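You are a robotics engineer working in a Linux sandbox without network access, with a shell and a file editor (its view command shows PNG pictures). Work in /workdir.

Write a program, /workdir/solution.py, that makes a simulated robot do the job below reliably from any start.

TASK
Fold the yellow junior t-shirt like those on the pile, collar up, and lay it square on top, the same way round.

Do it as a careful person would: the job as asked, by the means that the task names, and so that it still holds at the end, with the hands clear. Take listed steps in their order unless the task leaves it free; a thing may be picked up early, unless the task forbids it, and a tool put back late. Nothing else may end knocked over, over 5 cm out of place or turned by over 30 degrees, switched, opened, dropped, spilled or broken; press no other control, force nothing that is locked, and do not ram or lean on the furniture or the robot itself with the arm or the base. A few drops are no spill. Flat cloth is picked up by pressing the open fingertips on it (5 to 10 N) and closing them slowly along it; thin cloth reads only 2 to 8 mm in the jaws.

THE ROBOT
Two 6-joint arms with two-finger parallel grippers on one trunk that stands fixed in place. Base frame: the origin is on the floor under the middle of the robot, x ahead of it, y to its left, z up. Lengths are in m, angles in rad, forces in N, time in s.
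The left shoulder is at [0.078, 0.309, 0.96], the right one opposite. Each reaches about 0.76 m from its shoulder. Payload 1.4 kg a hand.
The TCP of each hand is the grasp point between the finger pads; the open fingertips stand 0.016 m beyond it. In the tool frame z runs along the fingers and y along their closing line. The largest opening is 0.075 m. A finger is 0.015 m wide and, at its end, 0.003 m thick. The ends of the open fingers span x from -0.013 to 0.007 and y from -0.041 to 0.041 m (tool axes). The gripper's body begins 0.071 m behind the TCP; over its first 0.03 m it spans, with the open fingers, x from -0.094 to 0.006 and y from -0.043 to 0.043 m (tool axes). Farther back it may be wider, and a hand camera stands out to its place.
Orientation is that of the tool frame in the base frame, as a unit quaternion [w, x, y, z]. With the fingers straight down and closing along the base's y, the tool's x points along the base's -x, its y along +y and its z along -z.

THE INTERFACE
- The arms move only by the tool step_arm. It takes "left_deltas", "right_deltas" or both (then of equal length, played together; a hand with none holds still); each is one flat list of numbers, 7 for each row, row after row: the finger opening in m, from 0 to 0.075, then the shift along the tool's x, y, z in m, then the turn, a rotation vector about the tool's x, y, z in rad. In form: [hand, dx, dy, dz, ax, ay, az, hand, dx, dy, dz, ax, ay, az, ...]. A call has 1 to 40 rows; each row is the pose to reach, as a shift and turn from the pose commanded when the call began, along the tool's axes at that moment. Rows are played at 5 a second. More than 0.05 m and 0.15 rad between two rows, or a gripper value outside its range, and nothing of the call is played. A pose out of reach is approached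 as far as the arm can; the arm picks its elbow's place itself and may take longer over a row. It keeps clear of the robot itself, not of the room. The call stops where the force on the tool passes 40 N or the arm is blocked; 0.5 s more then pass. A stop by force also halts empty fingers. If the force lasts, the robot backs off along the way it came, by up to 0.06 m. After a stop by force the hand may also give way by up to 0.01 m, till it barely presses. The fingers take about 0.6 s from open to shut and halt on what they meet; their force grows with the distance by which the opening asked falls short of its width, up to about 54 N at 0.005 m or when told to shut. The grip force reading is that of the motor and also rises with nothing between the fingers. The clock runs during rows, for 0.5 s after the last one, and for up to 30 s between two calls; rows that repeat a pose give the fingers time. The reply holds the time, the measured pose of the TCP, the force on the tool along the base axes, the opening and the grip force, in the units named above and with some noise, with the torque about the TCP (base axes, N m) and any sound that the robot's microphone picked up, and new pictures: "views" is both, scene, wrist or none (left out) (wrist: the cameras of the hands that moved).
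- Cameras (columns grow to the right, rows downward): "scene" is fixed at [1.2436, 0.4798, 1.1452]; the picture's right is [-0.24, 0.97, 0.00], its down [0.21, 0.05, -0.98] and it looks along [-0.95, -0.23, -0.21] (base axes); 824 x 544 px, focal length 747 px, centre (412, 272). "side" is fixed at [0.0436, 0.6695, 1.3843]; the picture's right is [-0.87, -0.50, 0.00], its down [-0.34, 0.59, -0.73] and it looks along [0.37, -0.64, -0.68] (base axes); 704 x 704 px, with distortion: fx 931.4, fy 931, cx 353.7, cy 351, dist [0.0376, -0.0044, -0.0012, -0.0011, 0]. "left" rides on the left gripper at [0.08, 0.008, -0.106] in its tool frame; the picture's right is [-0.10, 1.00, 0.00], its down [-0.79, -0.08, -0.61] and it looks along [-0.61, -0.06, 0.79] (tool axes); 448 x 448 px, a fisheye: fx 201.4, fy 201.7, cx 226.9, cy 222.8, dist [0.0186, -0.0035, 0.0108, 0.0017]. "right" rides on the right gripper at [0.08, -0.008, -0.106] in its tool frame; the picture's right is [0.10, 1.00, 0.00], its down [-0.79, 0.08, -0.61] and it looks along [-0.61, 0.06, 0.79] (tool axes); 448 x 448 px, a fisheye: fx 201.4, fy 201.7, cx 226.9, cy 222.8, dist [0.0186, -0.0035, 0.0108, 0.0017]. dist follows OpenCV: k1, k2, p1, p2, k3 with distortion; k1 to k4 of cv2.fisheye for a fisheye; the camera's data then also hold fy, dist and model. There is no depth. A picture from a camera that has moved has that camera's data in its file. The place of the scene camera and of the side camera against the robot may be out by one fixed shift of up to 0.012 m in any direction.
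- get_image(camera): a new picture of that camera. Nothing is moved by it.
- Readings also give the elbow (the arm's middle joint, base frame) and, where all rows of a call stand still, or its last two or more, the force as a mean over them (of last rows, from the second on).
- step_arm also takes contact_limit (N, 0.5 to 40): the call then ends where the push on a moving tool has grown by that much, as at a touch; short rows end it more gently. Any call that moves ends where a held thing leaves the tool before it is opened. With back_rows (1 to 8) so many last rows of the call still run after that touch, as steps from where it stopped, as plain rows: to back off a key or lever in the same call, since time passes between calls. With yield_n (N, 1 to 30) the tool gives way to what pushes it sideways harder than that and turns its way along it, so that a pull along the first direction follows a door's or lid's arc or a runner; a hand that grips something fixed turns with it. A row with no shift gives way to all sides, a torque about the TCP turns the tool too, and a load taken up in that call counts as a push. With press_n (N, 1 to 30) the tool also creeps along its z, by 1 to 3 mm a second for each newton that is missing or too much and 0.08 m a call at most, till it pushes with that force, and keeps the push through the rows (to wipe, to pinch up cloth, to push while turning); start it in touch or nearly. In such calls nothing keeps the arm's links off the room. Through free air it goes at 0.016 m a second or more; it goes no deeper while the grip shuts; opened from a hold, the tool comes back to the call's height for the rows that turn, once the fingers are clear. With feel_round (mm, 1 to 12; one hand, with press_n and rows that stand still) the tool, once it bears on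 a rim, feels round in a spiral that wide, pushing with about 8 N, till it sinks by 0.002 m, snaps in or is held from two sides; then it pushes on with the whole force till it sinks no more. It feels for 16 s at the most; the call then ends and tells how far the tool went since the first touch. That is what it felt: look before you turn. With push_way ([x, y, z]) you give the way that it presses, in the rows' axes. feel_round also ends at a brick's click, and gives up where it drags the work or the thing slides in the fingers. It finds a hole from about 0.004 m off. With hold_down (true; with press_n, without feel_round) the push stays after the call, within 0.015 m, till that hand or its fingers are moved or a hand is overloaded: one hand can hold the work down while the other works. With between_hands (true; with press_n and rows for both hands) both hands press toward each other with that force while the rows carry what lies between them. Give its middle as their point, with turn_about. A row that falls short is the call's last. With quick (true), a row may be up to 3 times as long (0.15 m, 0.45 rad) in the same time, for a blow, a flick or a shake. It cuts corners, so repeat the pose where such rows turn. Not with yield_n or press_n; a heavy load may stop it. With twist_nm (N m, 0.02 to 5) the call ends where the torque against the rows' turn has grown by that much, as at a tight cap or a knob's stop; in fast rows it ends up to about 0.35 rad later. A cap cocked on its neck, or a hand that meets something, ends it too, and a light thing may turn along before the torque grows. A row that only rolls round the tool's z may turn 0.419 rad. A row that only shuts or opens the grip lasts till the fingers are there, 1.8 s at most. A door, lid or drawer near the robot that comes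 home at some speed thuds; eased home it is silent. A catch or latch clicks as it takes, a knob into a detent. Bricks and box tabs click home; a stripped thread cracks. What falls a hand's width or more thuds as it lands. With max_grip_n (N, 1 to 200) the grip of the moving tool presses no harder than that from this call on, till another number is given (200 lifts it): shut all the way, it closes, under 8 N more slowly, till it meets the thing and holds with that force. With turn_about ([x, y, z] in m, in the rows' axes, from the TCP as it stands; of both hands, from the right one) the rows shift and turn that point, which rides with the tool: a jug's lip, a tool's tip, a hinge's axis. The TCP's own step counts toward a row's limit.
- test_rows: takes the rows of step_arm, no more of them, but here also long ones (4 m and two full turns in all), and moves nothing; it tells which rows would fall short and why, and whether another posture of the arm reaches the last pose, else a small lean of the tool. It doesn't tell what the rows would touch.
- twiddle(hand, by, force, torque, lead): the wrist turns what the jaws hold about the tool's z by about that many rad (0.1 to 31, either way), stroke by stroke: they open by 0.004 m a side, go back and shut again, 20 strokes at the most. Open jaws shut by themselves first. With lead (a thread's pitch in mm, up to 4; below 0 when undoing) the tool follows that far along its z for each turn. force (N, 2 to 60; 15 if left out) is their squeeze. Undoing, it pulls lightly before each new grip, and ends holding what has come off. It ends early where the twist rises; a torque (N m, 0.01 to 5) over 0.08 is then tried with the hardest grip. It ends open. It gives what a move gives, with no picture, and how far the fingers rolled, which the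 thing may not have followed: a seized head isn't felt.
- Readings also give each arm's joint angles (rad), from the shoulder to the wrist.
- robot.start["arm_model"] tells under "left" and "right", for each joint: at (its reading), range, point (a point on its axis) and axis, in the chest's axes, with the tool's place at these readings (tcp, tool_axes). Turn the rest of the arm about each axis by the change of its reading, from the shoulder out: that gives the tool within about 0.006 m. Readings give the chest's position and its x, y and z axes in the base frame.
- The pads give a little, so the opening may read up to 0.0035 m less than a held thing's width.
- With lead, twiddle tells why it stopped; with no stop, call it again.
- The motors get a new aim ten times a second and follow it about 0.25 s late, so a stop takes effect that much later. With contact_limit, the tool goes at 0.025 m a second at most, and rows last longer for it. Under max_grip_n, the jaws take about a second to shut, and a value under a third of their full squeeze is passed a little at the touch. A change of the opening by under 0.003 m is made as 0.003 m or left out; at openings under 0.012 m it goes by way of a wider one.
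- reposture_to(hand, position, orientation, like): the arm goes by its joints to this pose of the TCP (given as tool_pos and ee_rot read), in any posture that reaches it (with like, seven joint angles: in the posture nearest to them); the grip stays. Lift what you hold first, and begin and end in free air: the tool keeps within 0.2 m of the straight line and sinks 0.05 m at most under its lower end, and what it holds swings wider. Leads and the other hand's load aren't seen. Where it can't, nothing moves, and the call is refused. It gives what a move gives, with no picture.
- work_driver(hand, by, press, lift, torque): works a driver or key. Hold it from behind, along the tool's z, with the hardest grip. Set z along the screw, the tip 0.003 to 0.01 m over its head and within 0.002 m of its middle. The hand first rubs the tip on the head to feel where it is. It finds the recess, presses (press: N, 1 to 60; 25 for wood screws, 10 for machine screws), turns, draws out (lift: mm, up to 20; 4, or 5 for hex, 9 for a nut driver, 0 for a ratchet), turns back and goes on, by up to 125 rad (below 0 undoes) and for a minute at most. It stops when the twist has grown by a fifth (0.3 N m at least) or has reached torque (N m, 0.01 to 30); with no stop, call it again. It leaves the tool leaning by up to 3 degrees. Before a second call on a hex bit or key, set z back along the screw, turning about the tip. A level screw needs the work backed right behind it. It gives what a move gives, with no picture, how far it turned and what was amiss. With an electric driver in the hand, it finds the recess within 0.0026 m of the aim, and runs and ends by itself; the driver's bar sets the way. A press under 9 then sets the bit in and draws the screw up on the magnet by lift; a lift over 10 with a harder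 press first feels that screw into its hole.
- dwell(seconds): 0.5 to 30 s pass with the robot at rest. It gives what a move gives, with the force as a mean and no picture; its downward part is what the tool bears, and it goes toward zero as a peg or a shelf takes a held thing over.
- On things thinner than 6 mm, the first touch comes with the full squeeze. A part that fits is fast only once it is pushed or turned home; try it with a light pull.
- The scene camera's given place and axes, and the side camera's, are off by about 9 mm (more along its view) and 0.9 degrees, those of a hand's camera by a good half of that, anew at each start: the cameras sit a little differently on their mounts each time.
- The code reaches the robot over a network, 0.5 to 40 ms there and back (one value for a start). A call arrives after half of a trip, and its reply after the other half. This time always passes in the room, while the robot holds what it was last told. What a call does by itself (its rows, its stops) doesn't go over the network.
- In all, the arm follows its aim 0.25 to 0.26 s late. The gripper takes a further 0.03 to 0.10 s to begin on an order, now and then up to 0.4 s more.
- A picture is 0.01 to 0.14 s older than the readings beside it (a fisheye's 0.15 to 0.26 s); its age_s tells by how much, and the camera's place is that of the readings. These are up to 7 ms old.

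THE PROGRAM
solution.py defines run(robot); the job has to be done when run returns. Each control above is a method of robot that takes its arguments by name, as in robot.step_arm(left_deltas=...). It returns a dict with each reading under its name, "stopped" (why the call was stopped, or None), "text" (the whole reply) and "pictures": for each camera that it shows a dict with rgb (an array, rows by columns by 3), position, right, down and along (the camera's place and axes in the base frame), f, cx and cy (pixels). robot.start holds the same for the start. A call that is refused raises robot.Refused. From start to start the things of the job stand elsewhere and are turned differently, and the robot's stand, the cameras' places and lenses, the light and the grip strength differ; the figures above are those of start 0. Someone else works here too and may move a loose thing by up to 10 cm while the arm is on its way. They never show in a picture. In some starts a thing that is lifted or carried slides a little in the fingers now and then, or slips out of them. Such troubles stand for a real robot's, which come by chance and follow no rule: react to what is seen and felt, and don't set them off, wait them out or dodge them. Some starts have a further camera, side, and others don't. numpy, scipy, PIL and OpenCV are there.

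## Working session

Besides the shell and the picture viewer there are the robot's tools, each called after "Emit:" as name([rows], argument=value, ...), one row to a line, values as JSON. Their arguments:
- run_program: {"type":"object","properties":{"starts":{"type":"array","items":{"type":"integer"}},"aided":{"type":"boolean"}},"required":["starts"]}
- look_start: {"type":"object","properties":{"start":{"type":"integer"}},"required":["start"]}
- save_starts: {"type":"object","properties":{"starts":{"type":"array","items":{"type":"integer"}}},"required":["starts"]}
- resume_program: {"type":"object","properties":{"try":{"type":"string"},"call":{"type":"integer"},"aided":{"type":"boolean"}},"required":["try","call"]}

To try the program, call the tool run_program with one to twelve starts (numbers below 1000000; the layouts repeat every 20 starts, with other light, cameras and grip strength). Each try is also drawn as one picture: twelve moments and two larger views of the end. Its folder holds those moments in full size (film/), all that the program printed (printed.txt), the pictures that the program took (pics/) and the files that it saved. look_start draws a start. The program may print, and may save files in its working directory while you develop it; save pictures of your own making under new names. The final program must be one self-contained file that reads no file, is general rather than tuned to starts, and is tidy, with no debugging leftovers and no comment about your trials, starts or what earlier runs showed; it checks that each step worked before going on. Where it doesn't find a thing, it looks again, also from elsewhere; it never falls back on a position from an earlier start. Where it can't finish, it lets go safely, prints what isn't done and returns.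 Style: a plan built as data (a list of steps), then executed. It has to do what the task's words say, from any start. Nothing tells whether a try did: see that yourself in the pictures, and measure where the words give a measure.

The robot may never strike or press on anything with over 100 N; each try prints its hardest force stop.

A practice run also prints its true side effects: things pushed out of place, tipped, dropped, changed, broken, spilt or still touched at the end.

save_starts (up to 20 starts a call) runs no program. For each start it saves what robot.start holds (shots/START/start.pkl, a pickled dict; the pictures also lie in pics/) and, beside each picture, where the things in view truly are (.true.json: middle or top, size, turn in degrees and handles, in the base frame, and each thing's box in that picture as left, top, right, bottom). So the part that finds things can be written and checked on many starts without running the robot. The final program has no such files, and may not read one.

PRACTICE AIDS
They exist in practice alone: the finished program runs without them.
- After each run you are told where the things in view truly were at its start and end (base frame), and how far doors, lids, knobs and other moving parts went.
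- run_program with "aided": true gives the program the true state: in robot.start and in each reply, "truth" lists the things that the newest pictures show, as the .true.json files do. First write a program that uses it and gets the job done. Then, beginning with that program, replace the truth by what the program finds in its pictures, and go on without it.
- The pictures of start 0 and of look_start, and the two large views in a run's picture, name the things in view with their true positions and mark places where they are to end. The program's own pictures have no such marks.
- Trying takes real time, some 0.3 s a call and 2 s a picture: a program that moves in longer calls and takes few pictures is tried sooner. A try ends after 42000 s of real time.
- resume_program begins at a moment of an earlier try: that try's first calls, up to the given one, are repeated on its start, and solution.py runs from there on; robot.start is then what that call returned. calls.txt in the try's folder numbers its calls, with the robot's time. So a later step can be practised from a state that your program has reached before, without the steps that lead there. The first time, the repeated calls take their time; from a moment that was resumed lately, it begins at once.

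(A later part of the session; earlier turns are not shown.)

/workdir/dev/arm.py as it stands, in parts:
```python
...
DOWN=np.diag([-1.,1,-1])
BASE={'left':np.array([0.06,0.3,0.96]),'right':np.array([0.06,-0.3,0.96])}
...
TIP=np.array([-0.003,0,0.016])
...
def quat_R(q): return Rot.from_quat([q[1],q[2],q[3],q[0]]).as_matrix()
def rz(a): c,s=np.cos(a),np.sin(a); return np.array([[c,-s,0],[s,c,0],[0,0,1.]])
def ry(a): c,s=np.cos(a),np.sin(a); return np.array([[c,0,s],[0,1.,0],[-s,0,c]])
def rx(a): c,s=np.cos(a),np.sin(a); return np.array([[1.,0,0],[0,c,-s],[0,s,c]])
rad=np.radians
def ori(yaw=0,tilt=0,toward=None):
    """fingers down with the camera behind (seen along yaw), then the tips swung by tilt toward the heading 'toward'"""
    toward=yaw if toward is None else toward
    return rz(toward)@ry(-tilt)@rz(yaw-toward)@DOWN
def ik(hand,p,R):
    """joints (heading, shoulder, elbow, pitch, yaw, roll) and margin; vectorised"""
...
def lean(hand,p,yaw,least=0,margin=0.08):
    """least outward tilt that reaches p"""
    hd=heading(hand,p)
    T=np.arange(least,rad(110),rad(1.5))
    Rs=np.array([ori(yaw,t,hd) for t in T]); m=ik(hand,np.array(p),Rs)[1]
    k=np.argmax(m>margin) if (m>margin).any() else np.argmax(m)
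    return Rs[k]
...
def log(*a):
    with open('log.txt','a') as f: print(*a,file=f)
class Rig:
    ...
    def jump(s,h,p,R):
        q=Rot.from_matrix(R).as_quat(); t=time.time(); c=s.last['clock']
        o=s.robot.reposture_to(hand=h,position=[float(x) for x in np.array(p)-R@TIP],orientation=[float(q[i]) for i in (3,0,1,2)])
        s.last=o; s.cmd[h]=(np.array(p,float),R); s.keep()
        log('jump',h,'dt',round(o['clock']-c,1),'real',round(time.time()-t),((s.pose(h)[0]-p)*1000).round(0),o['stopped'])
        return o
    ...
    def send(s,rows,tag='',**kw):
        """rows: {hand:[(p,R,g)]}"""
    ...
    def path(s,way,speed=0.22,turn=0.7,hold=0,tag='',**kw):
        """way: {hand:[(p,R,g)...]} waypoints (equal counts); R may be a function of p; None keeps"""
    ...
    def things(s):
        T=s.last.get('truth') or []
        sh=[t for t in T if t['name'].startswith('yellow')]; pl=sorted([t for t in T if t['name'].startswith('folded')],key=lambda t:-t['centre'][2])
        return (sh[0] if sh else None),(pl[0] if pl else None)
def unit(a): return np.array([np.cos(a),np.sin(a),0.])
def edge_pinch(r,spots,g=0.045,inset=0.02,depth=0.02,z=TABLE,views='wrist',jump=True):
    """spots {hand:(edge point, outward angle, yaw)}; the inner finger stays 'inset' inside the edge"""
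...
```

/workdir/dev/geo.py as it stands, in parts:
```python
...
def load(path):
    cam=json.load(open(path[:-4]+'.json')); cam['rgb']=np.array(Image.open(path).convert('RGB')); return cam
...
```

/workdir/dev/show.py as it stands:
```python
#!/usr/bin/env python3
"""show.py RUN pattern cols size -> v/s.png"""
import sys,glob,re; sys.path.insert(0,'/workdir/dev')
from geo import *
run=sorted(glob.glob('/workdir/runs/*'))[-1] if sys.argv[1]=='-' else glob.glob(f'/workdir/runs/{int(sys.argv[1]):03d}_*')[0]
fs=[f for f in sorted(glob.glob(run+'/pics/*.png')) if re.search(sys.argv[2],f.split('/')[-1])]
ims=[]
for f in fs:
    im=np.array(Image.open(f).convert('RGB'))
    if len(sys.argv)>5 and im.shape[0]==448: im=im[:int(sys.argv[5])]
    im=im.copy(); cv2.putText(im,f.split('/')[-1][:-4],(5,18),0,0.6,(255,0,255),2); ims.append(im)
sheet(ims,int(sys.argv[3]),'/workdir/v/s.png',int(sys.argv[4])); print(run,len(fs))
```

```bash
cd /workdir; grep -v ^jump $(ls -d runs/* | tail -1)/log.txt | cut -c1-600
```

```text
0.0748300552368164 {'stopped': None, 'text': "left hand would fall short: row 1 (row 1: the arm would meet the robot's body; short by 0.069 m and 0.0 rad; no clear posture reaches the last pose from here)", 'left hand would fall short': "row 1 (row 1: the arm would meet the robot's body; short by 0.069 m and 0.0 rad; no clear posture reaches the last pose from here)", 'pictures': {}}
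0 0 0.25 0.72 min x 0.269 m 0.59 left hand would fall short: row 1 (row 1: the arm would meet the robot's body; short by 0.004 m and 0.0 rad; n
0 0 0.25 0.76 min x 0.198 m 0.34 left hand would fall short: row 1 (row 1: the arm would meet the robot's body; short by 0.007 m and 0.0 rad; n
0 0 0.25 0.82 min x 0.220 m 0.53 left hand would fall short: row 1 (row 1: the arm would meet the robot's body; short by 0.008 m and 0.0 rad; n
0 0 0.0 0.72 min x 0.269 m 0.96 left hand would fall short: row 1 (row 1: the arm would meet the robot's body; short by 0.004 m and 0.0 rad; n
0 0 0.0 0.82 min x 0.176 m 0.74 left hand would fall short: row 1 (row 1: the arm would meet the robot's body; short by 0.006 m and 0.0 rad; n
0 0 0.5 0.72 min x 0.055 m 0.40 left hand would fall short: row 1 (row 1: the arm would meet the robot's body; short by 0.006 m and 0.0 rad; n
0 -20 0.25 0.72 min x 0.154 m 0.47 left hand would fall short: row 1 (row 1: the arm would meet the robot's body; short by 0.006 m and 0.0 rad; n
0 -20 0.25 0.76 min x 0.165 m 0.52 left hand would fall short: row 1 (row 1: the arm would meet the robot's body; short by 0.005 m and 0.0 rad; n
0 -20 0.25 0.82 min x 0.176 m 0.63 left hand would fall short: row 1 (row 1: the arm would meet the robot's body; short by 0.006 m and 0.0 rad; n
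0 20 0.25 0.72 min x 0.312 m 0.40 left hand would fall short: row 1 (row 1: the arm would meet the robot's body; short by 0.004 m and 0.0 rad; n
0 20 0.25 0.76 min x 0.312 m 0.43 left hand would fall short: row 1 (row 1: the arm would meet the robot's body; short by 0.003 m and 0.0 rad; n
0 20 0.25 0.82 min x 0.247 m 0.33 left hand would fall short: row 1 (row 1: the arm would meet the robot's body; short by 0.006 m and 0.0 rad; n
0 20 0.0 0.72 min x 0.312 m 1.10 left hand would fall short: row 1 (row 1: the arm would meet the robot's body; short by 0.004 m and 0.0 rad; n
0 20 0.0 0.82 min x 0.192 m 0.84 left hand would fall short: row 1 (row 1: the arm would meet the robot's body; short by 0.004 m and 0.0 rad; n
0 20 0.5 0.72 min x 0.055 m 0.31 left hand would fall short: row 1 (row 1: the arm would meet the robot's body; short by 0.004 m and 0.0 rad; n
90 0 0.25 0.72 min x 0.230 m 0.24 left hand would fall short: row 1 (row 1: the arm would meet the robot's body; short by 0.005 m and 0.0 rad; n
90 0 0.25 0.76 min x 0.225 m 0.26 left hand would fall short: row 1 (row 1: the arm would meet the robot's body; short by 0.009 m and 0.0 rad; n
90 0 0.25 0.82 min x 0.214 m 0.36 left hand would fall short: row 1 (row 1: the arm would meet the robot's body; short by 0.006 m and 0.0 rad; n
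90 0 0.5 0.72 min x 0.187 m 0.68 left hand would fall short: row 1 (row 1: the arm would meet the robot's body; short by 0.008 m and 0.0 rad; n
-90 0 0.25 0.72 min x 0.230 m 0.34 left hand would fall short: row 1 (row 1: the arm would meet the robot's body; short by 0.005 m and 0.0 rad; n
-90 0 0.25 0.76 min x 0.230 m 0.37 left hand would fall short: row 1 (row 1: the arm would meet the robot's body; short by 0.003 m and 0.0 rad; n
-90 0 0.25 0.82 min x 0.214 m 0.44 left hand would fall short: row 1 (row 1: the arm would meet the robot's body; short by 0.006 m and 0.0 rad; n
-90 0 0.0 0.72 min x 0.230 m 0.99 left hand would fall short: row 1 (row 1: the arm would meet the robot's body; short by 0.005 m and 0.0 rad; n
-90 0 0.0 0.82 min x 0.214 m 0.68 left hand would fall short: row 1 (row 1: the arm would meet the robot's body; short by 0.006 m and 0.0 rad; n
-90 0 0.5 0.72 min x 0.351 m -0.02 left hand would fall short: row 1 (row 1: joint 6 at its end (1 is at the shoulder); short by 0.01 m and 0.017
-90 -20 0.25 0.72 min x 0.203 m 0.56 left hand would fall short: row 1 (row 1: the arm would meet the robot's body; short by 0.004 m and 0.0 rad; n
-90 -20 0.25 0.76 min x 0.203 m 0.58 left hand would fall short: row 1 (row 1: the arm would meet the robot's body; short by 0.004 m and 0.0 rad; n
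-90 -20 0.25 0.82 min x 0.203 m 0.58 left hand would fall short: row 1 (row 1: the arm would meet the robot's body; short by 0.007 m and 0.0 rad; n
-90 -20 0.5 0.72 min x 0.269 m -0.02 left hand would fall short: row 1 (row 1: joint 6 at its end (1 is at the shoulder); short by 0.012 m and 0.0 
```

```bash
cd /workdir
cat > solution.py <<'EOF'
import sys,pickle; sys.path.insert(0,'/workdir/dev')
from arm import *
def run(robot):
    r=Rig(robot); rng=np.random.default_rng(1); D=[]
    for c,p in robot.start['pictures'].items(): D.append((c,p,{k:v for k,v in robot.start.items() if k not in('pictures','text')}))
    for h,o_,sg in (('right','left',-1),('left','right',1)):
        r.jump(o_,[.25,-sg*.55,.95],ori(-sg*0.9,0.1))
        n=0
        while n<26:
            hd=-sg*rng.uniform(-0.3,1.0); rr=rng.uniform(.27,.62); z=rng.uniform(.9,1.05)
            p=BASE[h]*[1,1,0]+rr*unit(hd)+[0,0,z]
            R=lean(h,p,hd+rng.uniform(-1.6,1.6),rad(rng.choice([0,0,0,15,30])),0.1)
            if ik(h,p,R)[1]<0.08 or p[0]<.3: continue
            try: r.jump(h,p,R)
            except robot.Refused as e: log(e); continue
            o=r.send({h:[(p,R,0.0)]},views='wrist'); n+=1
            D.append((h,o['pictures'][h],{k:v for k,v in o.items() if k not in('pictures','text')}))
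    pickle.dump(D,open('cal.pkl','wb'))
EOF
```

```text
(no output)
```

Emit:
run_program(starts=[16,3,9], aided=true)

```text
start 16: the program ran to its end; ended at 109 s after 106 calls; force stops 0; side effects: none; picture: runs/009_start16/film.png
truly, at the start (base frame, m): yellow junior t-shirt middle [0.409, -0.032, 0.77], its own corners (two of the hem, then the upper outer ends) [[0.375, -0.045, 0.742], [0.421, -0.053, 0.742], [0.47, -0.1, 0.741], [0.378, 0.058, 0.741]], the middle of its top edge [0.466, 0.0, 0.741], 21% lying open; folded yellow t-shirt middle [0.485, -0.338, 0.792], turned -94.0 degrees; folded yellow t-shirt middle [0.484, -0.34, 0.771], turned -92.0 degrees; folded yellow t-shirt middle [0.49, -0.347, 0.75], turned -95.0 degrees
truly, at the end (base frame, m): yellow junior t-shirt middle [0.409, -0.032, 0.77], its own corners (two of the hem, then the upper outer ends) [[0.375, -0.045, 0.742], [0.421, -0.053, 0.742], [0.47, -0.1, 0.741], [0.378, 0.058, 0.741]], the middle of its top edge [0.466, 0.0, 0.741], 21% lying open; folded yellow t-shirt middle [0.485, -0.338, 0.792], turned -94.0 degrees; folded yellow t-shirt middle [0.484, -0.34, 0.771], turned -92.0 degrees; folded yellow t-shirt middle [0.49, -0.347, 0.75], turned -95.0 degrees

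start 3: the program ran to its end; ended at 109 s after 106 calls; force stops 0; side effects: none; picture: runs/009_start3/film.png
truly, at the start (base frame, m): yellow junior t-shirt middle [0.59, -0.16, 0.77], its own corners (two of the hem, then the upper outer ends) [[0.555, -0.171, 0.742], [0.601, -0.181, 0.742], [0.648, -0.231, 0.741], [0.563, -0.068, 0.741]], the middle of its top edge [0.648, -0.13, 0.741], 21% lying open; folded yellow t-shirt middle [0.514, -0.533, 0.792], turned -102.0 degrees; folded yellow t-shirt middle [0.512, -0.54, 0.771], turned -101.0 degrees
truly, at the end (base frame, m): yellow junior t-shirt middle [0.59, -0.16, 0.77], its own corners (two of the hem, then the upper outer ends) [[0.555, -0.171, 0.742], [0.601, -0.181, 0.742], [0.648, -0.231, 0.741], [0.563, -0.068, 0.741]], the middle of its top edge [0.648, -0.13, 0.741], 21% lying open; folded yellow t-shirt middle [0.514, -0.533, 0.792], turned -102.0 degrees; folded yellow t-shirt middle [0.512, -0.54, 0.771], turned -101.0 degrees; folded yellow t-shirt middle [0.517, -0.545, 0.75], turned -103.0 degrees

start 9: the program ran to its end; ended at 110 s after 106 calls; force stops 0; side effects: none; picture: runs/009_start9/film.png
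truly, at the start (base frame, m): yellow junior t-shirt middle [0.399, -0.022, 0.77], its own corners (two of the hem, then the upper outer ends) [[0.367, -0.041, 0.742], [0.415, -0.041, 0.742], [0.471, -0.079, 0.741], [0.352, 0.061, 0.741]], the middle of its top edge [0.449, 0.019, 0.741], 21% lying open; folded yellow t-shirt middle [0.393, -0.268, 0.792], turned -77.0 degrees; folded yellow t-shirt middle [0.393, -0.265, 0.771], turned -76.0 degrees; folded yellow t-shirt middle [0.4, -0.268, 0.75], turned -78.0 degrees
truly, at the end (base frame, m): yellow junior t-shirt middle [0.399, -0.022, 0.77], its own corners (two of the hem, then the upper outer ends) [[0.367, -0.041, 0.742], [0.415, -0.041, 0.742], [0.471, -0.079, 0.741], [0.352, 0.061, 0.741]], the middle of its top edge [0.449, 0.019, 0.741], 21% lying open; folded yellow t-shirt middle [0.393, -0.268, 0.792], turned -77.0 degrees; folded yellow t-shirt middle [0.393, -0.265, 0.771], turned -76.0 degrees; folded yellow t-shirt middle [0.4, -0.268, 0.75], turned -78.0 degrees
```

```bash
cd /workdir; ls -la --time-style=full-iso runs/*/cal.pkl runs/0{09,10,11}*/solution.py; dev/show.py 9 '^0[0-4].*(right)' 7 270
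```

```text
-rw-r--r-- 1 agent agent 35480525 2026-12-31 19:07:28.408312584 +0000 runs/009_start16/cal.pkl
-rw-r--r-- 1 agent agent      983 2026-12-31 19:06:04.926385721 +0000 runs/009_start16/solution.py
-rw-r--r-- 1 agent agent 35474271 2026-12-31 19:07:27.412312542 +0000 runs/009_start3/cal.pkl
-rw-r--r-- 1 agent agent      983 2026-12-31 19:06:05.429347411 +0000 runs/009_start3/solution.py
-rw-r--r-- 1 agent agent 35481151 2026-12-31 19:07:29.820312644 +0000 runs/009_start9/cal.pkl
-rw-r--r-- 1 agent agent      983 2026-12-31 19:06:05.048295288 +0000 runs/009_start9/solution.py
/workdir/runs/009_start3 21ls: cannot access 'runs/010*/solution.py': No such file or directory
ls: cannot access 'runs/011*/solution.py': No such file or directory
```

View /workdir/v/s.png

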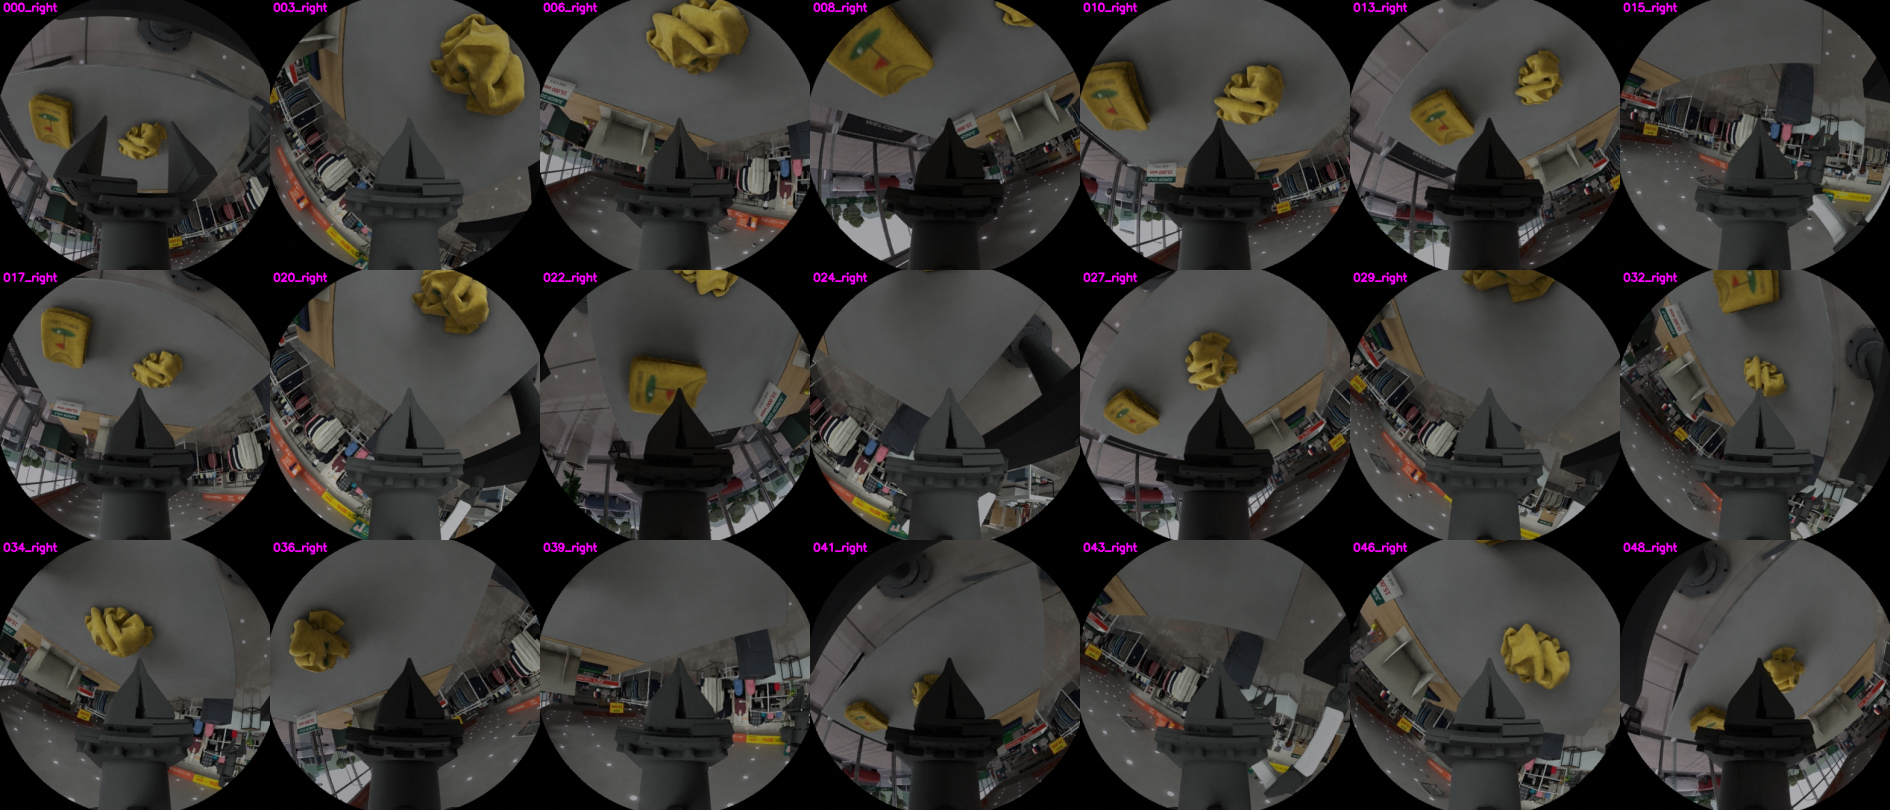

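```bash
cd /workdir
cat > dev/cal.py <<'EOF'
import sys,pickle,time; sys.path.insert(0,'/workdir/dev')
from geo import *; from arm import *
from scipy.optimize import least_squares
np.set_printoptions(precision=2,suppress=True,linewidth=200)
def rays(cam,uv):
    x=(uv[:,0]-cam['cx'])/cam['f']; y=(uv[:,1]-cam['cy'])/cam.get('fy',cam['f'])
    td=np.hypot(x,y)+1e-12; th=td.copy(); k=cam['dist']
    for i in range(8): t2=th*th; th=td/(1+t2*(k[0]+t2*(k[1]+t2*(k[2]+t2*k[3]))))
    return np.stack([np.sin(th)*x/td,np.sin(th)*y/td,np.cos(th)],-1)
def camR(c):
    M=np.array([c['right'],c['down'],c['along']]).T; u,_,v=np.linalg.svd(M); return u@v
sift=cv2.SIFT_create(nfeatures=700,contrastThreshold=0.02)
def feats(c):
    g=cv2.cvtColor(c['rgb'],cv2.COLOR_RGB2GRAY); g=cv2.createCLAHE(2,(4,4)).apply(g)
    m=np.zeros_like(g); cv2.circle(m,(int(c['cx']),int(c['cy'])),228,255,-1)
    cv2.fillPoly(m,[np.array([[215,185],[245,185],[275,250],[345,305],[345,350],[310,360],[320,448],[130,448],[140,360],[105,350],[105,305],[175,250]])],0)
    k,d=sift.detectAndCompute(g,m)
    d=np.sqrt(d/d.sum(1,keepdims=True))
    return rays(c,np.array([p.pt for p in k])-0.25),d
def matches(V):
    out=[]
    for i in range(len(V)):
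        for j in range(i):
            a,b=V[i],V[j]; A=a['r']@a['R'].T; B=b['r']@b['R'].T
            S=a['d']@b['d'].T
            k=S.argmax(1); idx=np.arange(len(k)); s1=S[idx,k]; mutual=S.argmax(0)[k]==idx
            S[idx,k]=0; s2=S.max(1)
            ok=mutual&((1-s1)<0.55*(1-s2))
            t=b['p']-a['p']; t/=np.linalg.norm(t)
            n=np.cross(t,A); e=abs((n*B[k]).sum(1))
            ok&=e<0.16
            if ok.sum()>=6: out+=[(i,j,u,k[u]) for u in np.where(ok)[0]]
    return np.array(out)
def epi(P,R,M,ra,rb):
    A=np.einsum('nij,nj->ni',R[M[:,0]],ra); B=np.einsum('nij,nj->ni',R[M[:,1]],rb)
    t=P[M[:,1]]-P[M[:,0]]; na=np.cross(t,A); nb=np.cross(t,B)
    return (na*B).sum(1)/np.sqrt((na*na).sum(1)+(nb*nb).sum(1)+1e-9)
def loadV(run):
    D=pickle.load(open(f'/workdir/runs/{run}/cal.pkl','rb'))[4:]
    V=[]
    for h,c,o in D:
        r,d=feats(c); Rt=quat_R(o[h+'_ee_rot']); pt=np.array(o[h+'_tool_pos'])+Rt@TIP
        V.append(dict(h=h,c=c,o=o,r=r,d=d,R=camR(c),p=np.array(c['position']),Rt=Rt,pt=pt,q=ik(h,pt,Rt)[0]))
    return V
if __name__=='__main__':
  for run in sys.argv[1:]:
    t=time.time(); V=loadV(run); print('feat',time.time()-t); M=matches(V); print(len(M),time.time()-t)
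    rng=np.random.default_rng(0); M=M[rng.permutation(len(M))[:15000]]
    ra=np.array([V[i]['r'][u] for i,j,u,v in M]); rb=np.array([V[j]['r'][v] for i,j,u,v in M])
    P0=np.array([v['p'] for v in V]); R0=np.array([v['R'] for v in V]); n=len(V)
    def poses(x):
        x=x.reshape(n,6); return P0+x[:,3:],Rot.from_rotvec(x[:,:3]).as_matrix()@R0
    x=np.zeros(6*n); sig=np.tile([.05]*3+[.012]*3,n)
    for sc in (0.06,0.03,0.015,0.008,0.004,0.003,0.003,0.002,0.002,0.002):
        e=epi(*poses(x),M,ra,rb); w=1/(1+(e/sc)**2)**2/0.004**2
        J=np.zeros((len(M),6*n),'f4')
        P,R=poses(x); idx=np.arange(len(M))
        for side in (0,1):
          for k in range(6):
            d=np.zeros((n,6)); d[:,k]=1e-5; P2,R2=poses(x+d.ravel())
            M2=M.copy(); M2[:,side]+=n
            J[idx,M[:,side]*6+k]=(epi(np.r_[P,P2],np.r_[R,R2],M2,ra,rb)-e)/1e-5
        H=(J.T*w)@J+np.diag(1/sig**2); x=x-np.linalg.solve(H,(J.T*w)@e+x/sig**2)
    e=epi(*poses(x),M,ra,rb); print('inl',(abs(e)<0.004).mean(),np.median(abs(e))*201)
    X=x.reshape(n,6); cov=np.sqrt(np.diag(np.linalg.inv(H))).reshape(n,6)
    pickle.dump((V,M,X,cov),open(f'/workdir/dev/ba_{run}.pkl','wb'))
    if run==sys.argv[1]:
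      for v,xx in list(zip(V,X))[::3]: print(v['h'],v['q'],'rot tool',np.degrees(v['Rt'].T@xx[:3]),'dp',xx[3:]*1000)
EOF
cd dev; python3 cal.py 009_start16 009_start3 009_start9
```

```text
feat 4.559101343154907
19656 5.59616231918335
inl 0.8310666666666666 0.21689430426624298
right [ 0.45  0.91  0.81  0.9  -0.03 -1.37] rot tool [-3.08  0.74 -0.8 ] dp [ 5.27 -0.11 -6.53]
right [0.07 0.52 1.35 1.02 0.01 0.29] rot tool [ 1.93  2.89 -0.58] dp [0.78 5.   1.23]
right [ 0.07  0.16  1.32  1.4  -0.   -0.06] rot tool [ 0.91  3.11 -0.74] dp [0.94 2.34 4.31]
right [ 0.89  0.67  1.07  1.15 -0.02 -1.01] rot tool [-2.33  1.93 -0.82] dp [ 4.95 -5.22 -0.86]
right [ 0.11 -0.3   1.92  0.99 -0.08 -1.01] rot tool [-2.19  1.77 -0.74] dp [ 2.76 -2.58  0.04]
right [0.74 0.93 0.72 0.83 0.01 0.06] rot tool [ 0.69  3.33 -0.36] dp [-2.17 -4.5  -5.65]
right [ 0.09  0.84  0.79  1.12 -0.03 -0.99] rot tool [-2.21  2.22 -0.49] dp [ 1.74  0.41 -2.88]
right [ 0.73  0.77  0.75  1.35 -0.02 -1.09] rot tool [-2.43  1.71 -0.8 ] dp [ 4.87 -3.18 -0.45]
right [ 0.27  0.8   0.73  1.26 -0.01 -0.25] rot tool [ 0.07  3.35 -0.48] dp [-0.06 -0.53 -0.89]
left [-0.39  0.75  0.8   0.81 -0.04 -0.88] rot tool [ 0.99 -2.94  1.72] dp [-4.07  3.89 -3.61]
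left [-0.3   0.85  0.73  1.14 -0.02 -0.8 ] rot tool [ 0.8  -3.15  1.53] dp [-1.67 -0.64 -6.14]
left [-0.56  0.79  0.7   1.26  0.01  0.56] rot tool [-2.27 -1.21  1.53] dp [ 1.21 -4.45  4.78]
left [-0.58  0.67  1.03  1.4   0.   -1.2 ] rot tool [ 2.32 -2.64  1.58] dp [-8.97  2.57 -3.82]
left [0.26 0.52 1.21 1.15 0.01 0.07] rot tool [-1.83 -2.45  1.29] dp [-0.77  8.14  1.43]
left [-0.16  0.63  1.23  0.77  0.04  1.28] rot tool [-2.46  0.94  1.53] dp [-1.51 -6.96  9.48]
left [-0.74  0.39  1.51  1.23 -0.    1.34] rot tool [-1.76  0.    1.64] dp [  4.11 -13.33   2.7 ]
left [ 0.1  -0.28  2.21  0.69  0.08  1.15] rot tool [-2.88  0.32  1.32] dp [-0.01 -2.24  9.09]
left [-0.28  0.84  0.78  1.2   0.01  0.34] rot tool [-2.28 -1.73  1.33] dp [0.37 2.91 2.86]
feat 3.2502377033233643
18109 4.74013614654541
inl 0.834 0.2145148638048682
feat 3.062958240509033
16162 3.9776182174682617
inl 0.8188 0.21858882885891778
```

```bash
cd /workdir/dev; cat > cal2.py <<'EOF'
from cal import *
def Rz(a): return Rot.from_rotvec(np.outer(a,[0,0,1])).as_matrix()
def Ry(a): return Rot.from_rotvec(np.outer(a,[0,1,0])).as_matrix()
def Rx(a): return Rot.from_rotvec(np.outer(a,[1,0,0])).as_matrix()
def fkv(base,q,dl=np.zeros(3)):
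    R=Rz(q[:,0]); p=base+R@[0.02,0,0]; pts=[base+0*p,p]; ax=[R[:,:,2],R[:,:,1]]
    R=R@Ry(q[:,1]); p=p+R@[0,0,L1+dl[0]]; pts.append(p); ax.append(R[:,:,1])
    p=p+R@Ry(q[:,2]-BEND)@[0,0,L2+dl[1]]; pts.append(p); ax.append(R[:,:,1]); R=R@Ry(q[:,2]+q[:,3]); p=p+R@[0,0,L3+dl[2]]
    pts+= [p,p]; ax.append(-R[:,:,0]); R=R@Rx(-q[:,4])@Rz(q[:,5]); ax.append(R[:,:,2])
    return p+R@TCP,R,np.stack(pts,1),np.stack(ax,1)
names=dict(dq=(6,.04),mr=(3,.008),mt=(3,.004),flex=(6,.02),back=(6,.005),br=(2,.01),bt=(3,.004),dl=(3,.003),sc=(6,.01))
def fit(run,use,verbose=True):
    V,M,X,cov=pickle.load(open(f'ba_{run}.pkl','rb'))
    ra=np.array([V[i]['r'][u] for i,j,u,v in M]); rb=np.array([V[j]['r'][v] for i,j,u,v in M])
    P0=np.array([v['p'] for v in V]); R0=np.array([v['R'] for v in V])
    e=epi(P0+X[:,3:],Rot.from_rotvec(X[:,:3]).as_matrix()@R0,M,ra,rb); ok=abs(e)<0.005; M,ra,rb=M[ok],ra[ok],rb[ok]; free=np.sqrt(np.mean(e[ok]**2))
    H={}
    for h in HANDS:
        I=[i for i,v in enumerate(V) if v['h']==h]; q=np.array([V[i]['q'] for i in I]); p,R,pts,ax=fkv(BASE[h],q)
        cp=np.einsum('nji,nj->ni',R,P0[I]-p); cR=R.transpose(0,2,1)@R0[I]
        com=[(pts[:,1]+pts[:,2])/2,(pts[:,2]+pts[:,3])/2,pts[:,4],pts[:,4]+R@[0.005,0,0.05]]; ms=[1.4,1.0,.8,.7]; first=[1,2,3,5]
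        tau=np.zeros((len(I),6))
        for c,m,f in zip(com,ms,first):
            for j in range(f+1): tau[:,j]+=(np.cross(c-pts[:,j],[0,0,-9.8*m])*ax[:,j]).sum(1)
        F=np.array([V[i]['o'][h+'_force'] for i in I]); T=np.array([V[i]['o'][h+'_torque'] for i in I])
        fr=((np.cross((p-R@TIP)[:,None]-pts,F[:,None])+T[:,None])*ax).sum(2)
        H[h]=(I,q,cp,cR,tau/[1,8,5,1,.5,.5],np.tanh(fr/np.abs(fr).mean(0)))
    sig=np.concatenate([[names[u][1]]*names[u][0] for u in use]*2)
    def split(x):
        out={}; k=0
        for h in HANDS:
            d={u:np.zeros(n) for u,(n,s) in names.items()}
            for u in use: d[u]=x[k:k+names[u][0]]; k+=names[u][0]
            out[h]=d
        return out
    def poses(x,tips=False):
        P=P0.copy(); R=R0.copy(); D=split(x); T=P0.copy()
        for h in HANDS:
            I,q,cp,cR,tau,fr=H[h]; d=D[h]
            p,Rt,_,_=fkv(np.zeros(3),q+d['dq']+d['flex']*tau+d['back']*fr+d['sc']*(q-q.mean(0)),d['dl']); B=Rot.from_rotvec([*d['br'],0]).as_matrix()
            p=p@B.T+BASE[h]+d['bt']; Rt=B@Rt; T[I]=p
            P[I]=p+np.einsum('nij,nj->ni',Rt,cp+d['mt']); R[I]=Rt@Rot.from_rotvec(d['mr']).as_matrix()@cR
        return T if tips else (P,R)
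    r=least_squares(lambda x:np.r_[epi(*poses(x),M,ra,rb)/0.004,x/sig],np.zeros(len(sig)),x_scale=sig,method='lm')
    e=epi(*poses(r.x),M,ra,rb); print(run,use,'rms px %.3f free %.3f'%(np.sqrt(np.mean(e**2))*201,free*201))
    if verbose:
        for h,d in split(r.x).items(): print('  ',h,{u:(np.degrees(d[u]) if u not in('mt','bt','dl') else d[u]*1000).round(2).tolist() for u in use})
        T=poses(r.x,True)-np.array([v['pt'] for v in V])
        for h in HANDS: print('   tip err mm',h,T[H[h][0]].mean(0)*1000,T[H[h][0]].std(0)*1000)
if __name__=='__main__':
  for run in ('009_start16','009_start3','009_start9'):
    fit(run,['dq','mr','mt'],False)
    fit(run,['dq','mr','mt','flex'],False)
    fit(run,['dq','mr','mt','flex','back'],True)
    fit(run,['dq','mr','mt','flex','back','br','bt','dl','sc'],False)
EOF
python3 cal2.py
```

```text
009_start16 ['dq', 'mr', 'mt'] rms px 0.628 free 0.335
009_start16 ['dq', 'mr', 'mt', 'flex'] rms px 0.548 free 0.335
009_start16 ['dq', 'mr', 'mt', 'flex', 'back'] rms px 0.531 free 0.335
   left {'dq': [-2.38, -0.25, 4.57, -3.97, 1.65, 1.31], 'mr': [0.31, -0.12, 0.15], 'mt': [-1.75, 3.73, -4.01], 'flex': [0.0, 0.13, -3.6, 1.07, 1.54, 1.85], 'back': [0.04, 0.05, -0.08, 0.01, -0.04, 0.04]}
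   right {'dq': [-1.5, 0.51, 0.88, 2.64, -0.93, 0.07], 'mr': [0.35, -0.36, 0.08], 'mt': [4.37, 1.74, -1.01], 'flex': [0.0, 0.27, -1.24, 0.64, 0.4, -0.64], 'back': [0.01, 0.04, -0.07, -0.03, 0.07, -0.03]}
   tip err mm left [  7.46 -15.85   0.86] [6.29 5.1  2.85]
   tip err mm right [ -3.93 -16.92  -7.55] [6.63 3.53 3.1 ]
009_start16 ['dq', 'mr', 'mt', 'flex', 'back', 'br', 'bt', 'dl', 'sc'] rms px 0.477 free 0.335
009_start3 ['dq', 'mr', 'mt'] rms px 0.797 free 0.331
009_start3 ['dq', 'mr', 'mt', 'flex'] rms px 0.708 free 0.331
009_start3 ['dq', 'mr', 'mt', 'flex', 'back'] rms px 0.689 free 0.331
   left {'dq': [2.32, -0.42, 2.68, 1.17, 1.01, 0.43], 'mr': [-0.29, -0.16, 0.16], 'mt': [-2.05, 0.02, 20.39], 'flex': [0.0, 0.18, -1.34, 0.83, 3.69, 1.73], 'back': [0.0, 0.05, -0.12, 0.05, 0.14, -0.03]}
   right {'dq': [1.66, 0.67, 2.59, -5.7, 1.59, -2.24], 'mr': [0.19, -0.0, -0.09], 'mt': [-3.29, -0.25, 0.24], 'flex': [0.0, 0.28, -1.31, 0.59, 0.36, -0.32], 'back': [0.04, 0.06, -0.0, -0.01, 0.07, -0.03]}
   tip err mm left [-5.81 22.77 -7.14] [8.72 4.94 2.4 ]
   tip err mm right [ 8.73 22.12 -7.69] [8.83 5.31 2.66]
009_start3 ['dq', 'mr', 'mt', 'flex', 'back', 'br', 'bt', 'dl', 'sc'] rms px 0.637 free 0.331
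009_start9 ['dq', 'mr', 'mt'] rms px 0.727 free 0.334
009_start9 ['dq', 'mr', 'mt', 'flex'] rms px 0.674 free 0.334
009_start9 ['dq', 'mr', 'mt', 'flex', 'back'] rms px 0.646 free 0.334
   left {'dq': [-0.42, 1.05, 1.29, 0.85, 2.15, -2.99], 'mr': [-0.06, -0.14, -0.11], 'mt': [-5.12, 3.21, 7.27], 'flex': [0.0, 0.23, -1.29, 0.71, 0.13, 0.09], 'back': [-0.04, 0.09, -0.42, 0.3, 0.1, 0.02]}
   right {'dq': [0.18, 1.02, 0.95, 0.39, 0.01, -4.14], 'mr': [0.27, -0.16, 0.01], 'mt': [6.28, -1.24, -10.44], 'flex': [0.0, 0.24, -0.57, 0.43, 1.67, -0.81], 'back': [0.01, 0.06, -0.08, -0.01, 0.08, 0.03]}
   tip err mm left [ -4.07   2.77 -11.37] [2.12 1.54 3.22]
   tip err mm right [ -3.22  -1.75 -12.81] [1.84 1.89 2.98]
009_start9 ['dq', 'mr', 'mt', 'flex', 'back', 'br', 'bt', 'dl', 'sc'] rms px 0.619 free 0.334
```

```bash
cd /workdir
cat >> dev/arm.py <<'EOF'
PROBES=np.array([[0.083,0,-0.122],[0,0,0],[-0.04,0.065,-0.1],[-0.04,-0.065,-0.1],[-0.09,0,-0.1]])
def room(hand,p,R):
    m=ik(hand,p,R)[1]
    pts=p[...,None,:]+np.einsum('...ij,kj->...ki',R,PROBES)
    c=np.maximum(pts[...,0]-0.185,np.maximum(abs(pts[...,1])-0.53,pts[...,2]-1.3)).min(-1)
    return np.minimum(m,c*8)
TILTS=rad(np.arange(-45,111,1.))
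def feasible(hand,P,R,margin=0.1):
    """lean each orientation about the arm's tangent as little as needed"""
    d=P-BASE[hand]; hd=np.arctan2(d[:,1],d[:,0]); ax=np.stack([np.sin(hd),-np.cos(hd),0*hd],-1)
    L=Rot.from_rotvec((ax[:,None]*TILTS[None,:,None]).reshape(-1,3)).as_matrix().reshape(len(P),len(TILTS),3,3)@R[:,None]
    PP=np.broadcast_to(P[:,None],L.shape[:2]+(3,))
    roll=ik(hand,PP,L)[0][...,5]; ex=np.clip(roll,-1.93,1.93)-roll
    L=L@Rot.from_rotvec(np.outer(ex.ravel(),[0,0,1])).as_matrix().reshape(L.shape)
    m=room(hand,PP,L); k=np.argmin(abs(TILTS)[None]+30*np.maximum(0,margin-m),1); i=np.arange(len(P))
    return L[i,k],m[i,k]
def track(r,way,speed=0.2,turn=0.65,hold=0,tag='',**kw):
    cur={h:(*r.cmd[h],r.g[h]) for h in way}; S={h:[cur[h]] for h in way}
    for i in range(len(next(iter(way.values())))):
        nxt={}; n=1
        for h in way:
            p,R,g=way[h][i]; p0,R0,g0=cur[h]
            nxt[h]=(p0 if p is None else np.array(p,float),R0 if R is None else R,g0 if g is None else g)
            n=max(n,np.linalg.norm(nxt[h][0]-p0)/0.01,Rot.from_matrix(R0.T@nxt[h][1]).magnitude()/0.05)
        n=int(np.ceil(n))
        for h in way:
            (p0,R0,g0),(p,R,g)=cur[h],nxt[h]; rv=Rot.from_matrix(R0.T@R).as_rotvec()
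            for k in range(1,n+1): S[h].append((p0+(p-p0)*k/n,R0@Rot.from_rotvec(rv*k/n).as_matrix(),g))
        cur=nxt
    cost=0; T={}
    for h in way:
        P=np.array([s[0] for s in S[h]]); R,m=feasible(h,P,np.array([s[1] for s in S[h]])); R[0]=r.cmd[h][1]
        if m[1:].min()<0.03: log('   LOW MARGIN',h,m.min(),P[m.argmin()])
        Q=Rot.from_matrix(R); T[h]=(P,Q,[s[2] for s in S[h]])
        cost=np.maximum(cost,np.maximum(np.linalg.norm(np.diff(P-R@TIP,axis=0),axis=1)/(speed/5),(Q[:-1].inv()*Q[1:]).magnitude()/(turn/5)))
    c=np.r_[0,np.cumsum(cost+1e-6)]; n=int(np.ceil(c[-1])); u=np.interp(np.arange(1,n+1)/n*c[-1],c,np.arange(len(c))).clip(0,len(c)-1)
    rows={}
    for h,(P,Q,G) in T.items():
        Rs=Slerp(np.arange(len(P)),Q)(u).as_matrix(); Ps=np.stack([np.interp(u,np.arange(len(P)),P[:,k]) for k in range(3)],-1)
        rows[h]=[(p,R,G[int(np.ceil(x-1e-6))]) for p,R,x in zip(Ps,Rs,u)]; rows[h]+=[rows[h][-1]]*hold
    views=kw.pop('views','none'); N=n+hold
    for a in range(0,N,40):
        o=r.send({h:x[a:a+40] for h,x in rows.items()},tag,views=views if a+40>=N else 'none',**kw)
        if 'out of reach' in o['text']: raise RuntimeError('fell short')
    return o
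def two(r,W,**kw): return track(r,{'left':[w[0] for w in W],'right':[w[1] for w in W]},**kw)
def grip_ori(hand,p,yaw,side=True,margin=0.12,zs=(-0.025,0.05)):
    C=[(abs(a)+2.5*abs(b),rz(yaw)@ry(-a)@rx(b)@DOWN) for a in rad(np.arange(-50,39,2.)) for b in rad(np.arange(-40,41,4.) if side else [0])]
    Rs=np.array([c[1] for c in C]); cost=np.array([c[0] for c in C])
    m=np.minimum.reduce([room(hand,np.tile([p[0],p[1],p[2]+dz],(len(Rs),1)),Rs) for dz in zs])
    k=np.argmin(cost+20*np.maximum(0,margin-m)); log('   grip_ori',hand,np.round(p,3),'cost %.2f margin %.2f'%(cost[k],m[k]))
    return Rs[k]
EOF
cat > solution.py <<'EOF'
import sys; sys.path.insert(0,'/workdir/dev')
from arm import *
def run(robot):
    r=Rig(robot)
    r.jump('left',[.35,.3,.92],ori(0))
    edge_pinch(r,{'right':((0.265,-0.108),rad(-92),rad(0))})
    track(r,{'right':[([.275,-.12,.78],ori(0),0),([.28,-.2,.78],ori(0),0)]},views='both')
    sh,_=r.things(); log(sh)
    edge_pinch(r,{'left':((0.567,-0.112),rad(-25),rad(-105))})
    def both(x,z,ang=90,y0=0.06,w=0.165,g=0):
        d=unit(rad(ang))*w; c=np.array([x,y0,z])
        return (c+d,ori(rad(ang-110)),g),(c-d,ori(rad(ang-20)),g)
    two(r,[both(.42,.82,ang=25,y0=-.12,w=.15),both(.45,.95,ang=70,y0=-.02),both(.47,1.05),both(.55,1.22)],views='both',hold=2)
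    two(r,[both(.66,1.17),both(.66,1.11),both(.35,.82),both(.28,.755)],views='both')
    two(r,[both(.28,.755,g=0.04)])
    two(r,[(([.44,.22,.95],ori(0),0),([.44,-.1,.95],ori(0),0))],views='both')
EOF
```

```text
(no output)
```

Emit:
resume_program(try="006_start16", call=26, aided=true)

```text
start 16: the program ran to its end; ended at 95 s after 14 calls; force stops 0; side effects: junior tee is still touched; picture: runs/010_start16/film.png
truly, at the start (base frame, m): yellow junior t-shirt middle [0.409, -0.032, 0.77], its own corners (two of the hem, then the upper outer ends) [[0.375, -0.045, 0.742], [0.421, -0.053, 0.742], [0.47, -0.1, 0.741], [0.378, 0.058, 0.741]], the middle of its top edge [0.466, 0.0, 0.741], 21% lying open; folded yellow t-shirt middle [0.485, -0.338, 0.792], turned -94.0 degrees; folded yellow t-shirt middle [0.484, -0.34, 0.771], turned -92.0 degrees; folded yellow t-shirt middle [0.49, -0.347, 0.75], turned -95.0 degrees
truly, at the end (base frame, m): yellow junior t-shirt middle [0.514, 0.235, 0.785], its own corners (two of the hem, then the upper outer ends) [[0.459, 0.187, 0.75], [0.627, 0.26, 0.757], [0.474, 0.183, 0.896], [0.608, 0.329, 0.744]], the middle of its top edge [0.474, 0.233, 0.806], 23% lying open; folded yellow t-shirt middle [0.485, -0.338, 0.792], turned -94.0 degrees; folded yellow t-shirt middle [0.484, -0.34, 0.771], turned -92.0 degrees; folded yellow t-shirt middle [0.49, -0.347, 0.75], turned -95.0 degrees
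```

```bash
cd /workdir; grep -v 'T own' $(ls -d runs/* | tail -1)/log.txt | cut -c1-200; dev/show.py - '^0.*(left|right|scene)' 6 320
```

```text
restored 0.0006339038182277472 /workdir/runs/006_start16/state.pkl
jump left dt 0.9 real 0 [1. 0. 4.] None
   grip_ori right [ 0.265 -0.11   0.738] cost 0.17 margin 0.15
jump right dt 1.0 real 1 [5. 0. 4.] None
[1] hover t=71.6 real=2 rows=3 stop=None
     right [ 0.27  -0.11   0.767] err [5. 1. 4.] rot 0.9 F [0.1, 0.1, 1.2] open 0.0452 0.0
[2] press t=72.8 real=5 rows=3 stop=None
     right [ 0.267 -0.11   0.741] err [ 7.  1. 23.] rot 0.9 F [1.1, -2.5, 14.9] open 0.0448 0.1
[3] close t=74.7 real=10 rows=7 stop=None
     right [ 0.263 -0.09   0.742] err [ 2. -1. 17.] rot 0.8 F [1.1, -3.7, 10.1] open 0.0 0.7
[4]  t=76.1 real=7 rows=4 stop=None
     right [ 0.279 -0.2    0.778] err [-1.  0. -2.] rot 0.8 F [4.3, 2.2, -1.7] open 0.0 0.0
{'name': 'yellow junior t-shirt', 'centre': [0.422, 0.036, 0.745], 'corners': [[0.556, 0.236, 0.745], [0.224, 0.205, 0.757], [0.226, -0.103, 0.754], [0.514, -0.197, 0.752]], 'top_z': 0.768, 'own_corne
   grip_ori left [ 0.569 -0.113  0.738] cost 1.68 margin 0.14
jump left dt 1.4 real 1 [-3. -4. 10.] None
[5] hover t=78.6 real=1 rows=3 stop=None
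     left [ 0.569 -0.117  0.773] err [ 0. -4. 10.] rot 0.9 F [1.9, -1.3, 1.3] open 0.0454 0.0
[6] press t=79.8 real=4 rows=3 stop=None
     left [ 0.578 -0.121  0.75 ] err [  9. -12.  32.] rot 3.5 F [-7.2, 3.7, 5.9] open 0.0452 0.0
[7] close t=81.7 real=13 rows=7 stop=None
     left [ 0.562 -0.111  0.742] err [ 14. -12.  17.] rot 4.4 F [7.8, -5.5, 0.6] open 0.0016 17.0
[8]  t=86.9 real=31 rows=23 stop=None
     left [0.551 0.221 1.211] err [ 1. -4. -9.] rot 2.0 F [1.78, -0.78, 0.81] open 0.0016 17.1
     right [ 0.553 -0.102  1.216] err [ 3.  3. -4.] rot 1.2 F [3.73, 2.23, 3.79] open 0.0 0.1
[9]  t=91.5 real=34 rows=20 stop=None
     left [0.284 0.226 0.755] err [4. 1. 0.] rot 0.2 F [2.4, 0.0, -0.6] open 0.0016 17.4
     right [ 0.281 -0.106  0.752] err [ 1. -1. -3.] rot 0.6 F [3.0, 2.1, -0.1] open 0.0 0.0
[10]  t=92.6 real=9 rows=1 stop=None
     left [0.283 0.225 0.756] err [3. 0. 1.] rot 0.3 F [2.24, 0.18, -0.58] open 0.0396 0.1
     right [ 0.281 -0.106  0.752] err [ 1. -1. -3.] rot 0.7 F [2.71, 1.63, -1.23] open 0.04 0.0
[11]  t=95.2 real=18 rows=10 stop=None
     left [0.439 0.219 0.95 ] err [-1. -1.  0.] rot 0.9 F [-3.4, 1.4, -1.9] open 0.0016 50.2
     right [ 0.439 -0.101  0.949] err [-1. -1. -1.] rot 0.8 F [-1.1, -0.4, 0.1] open 0.0 38.4
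/workdir/runs/010_start16 15
```

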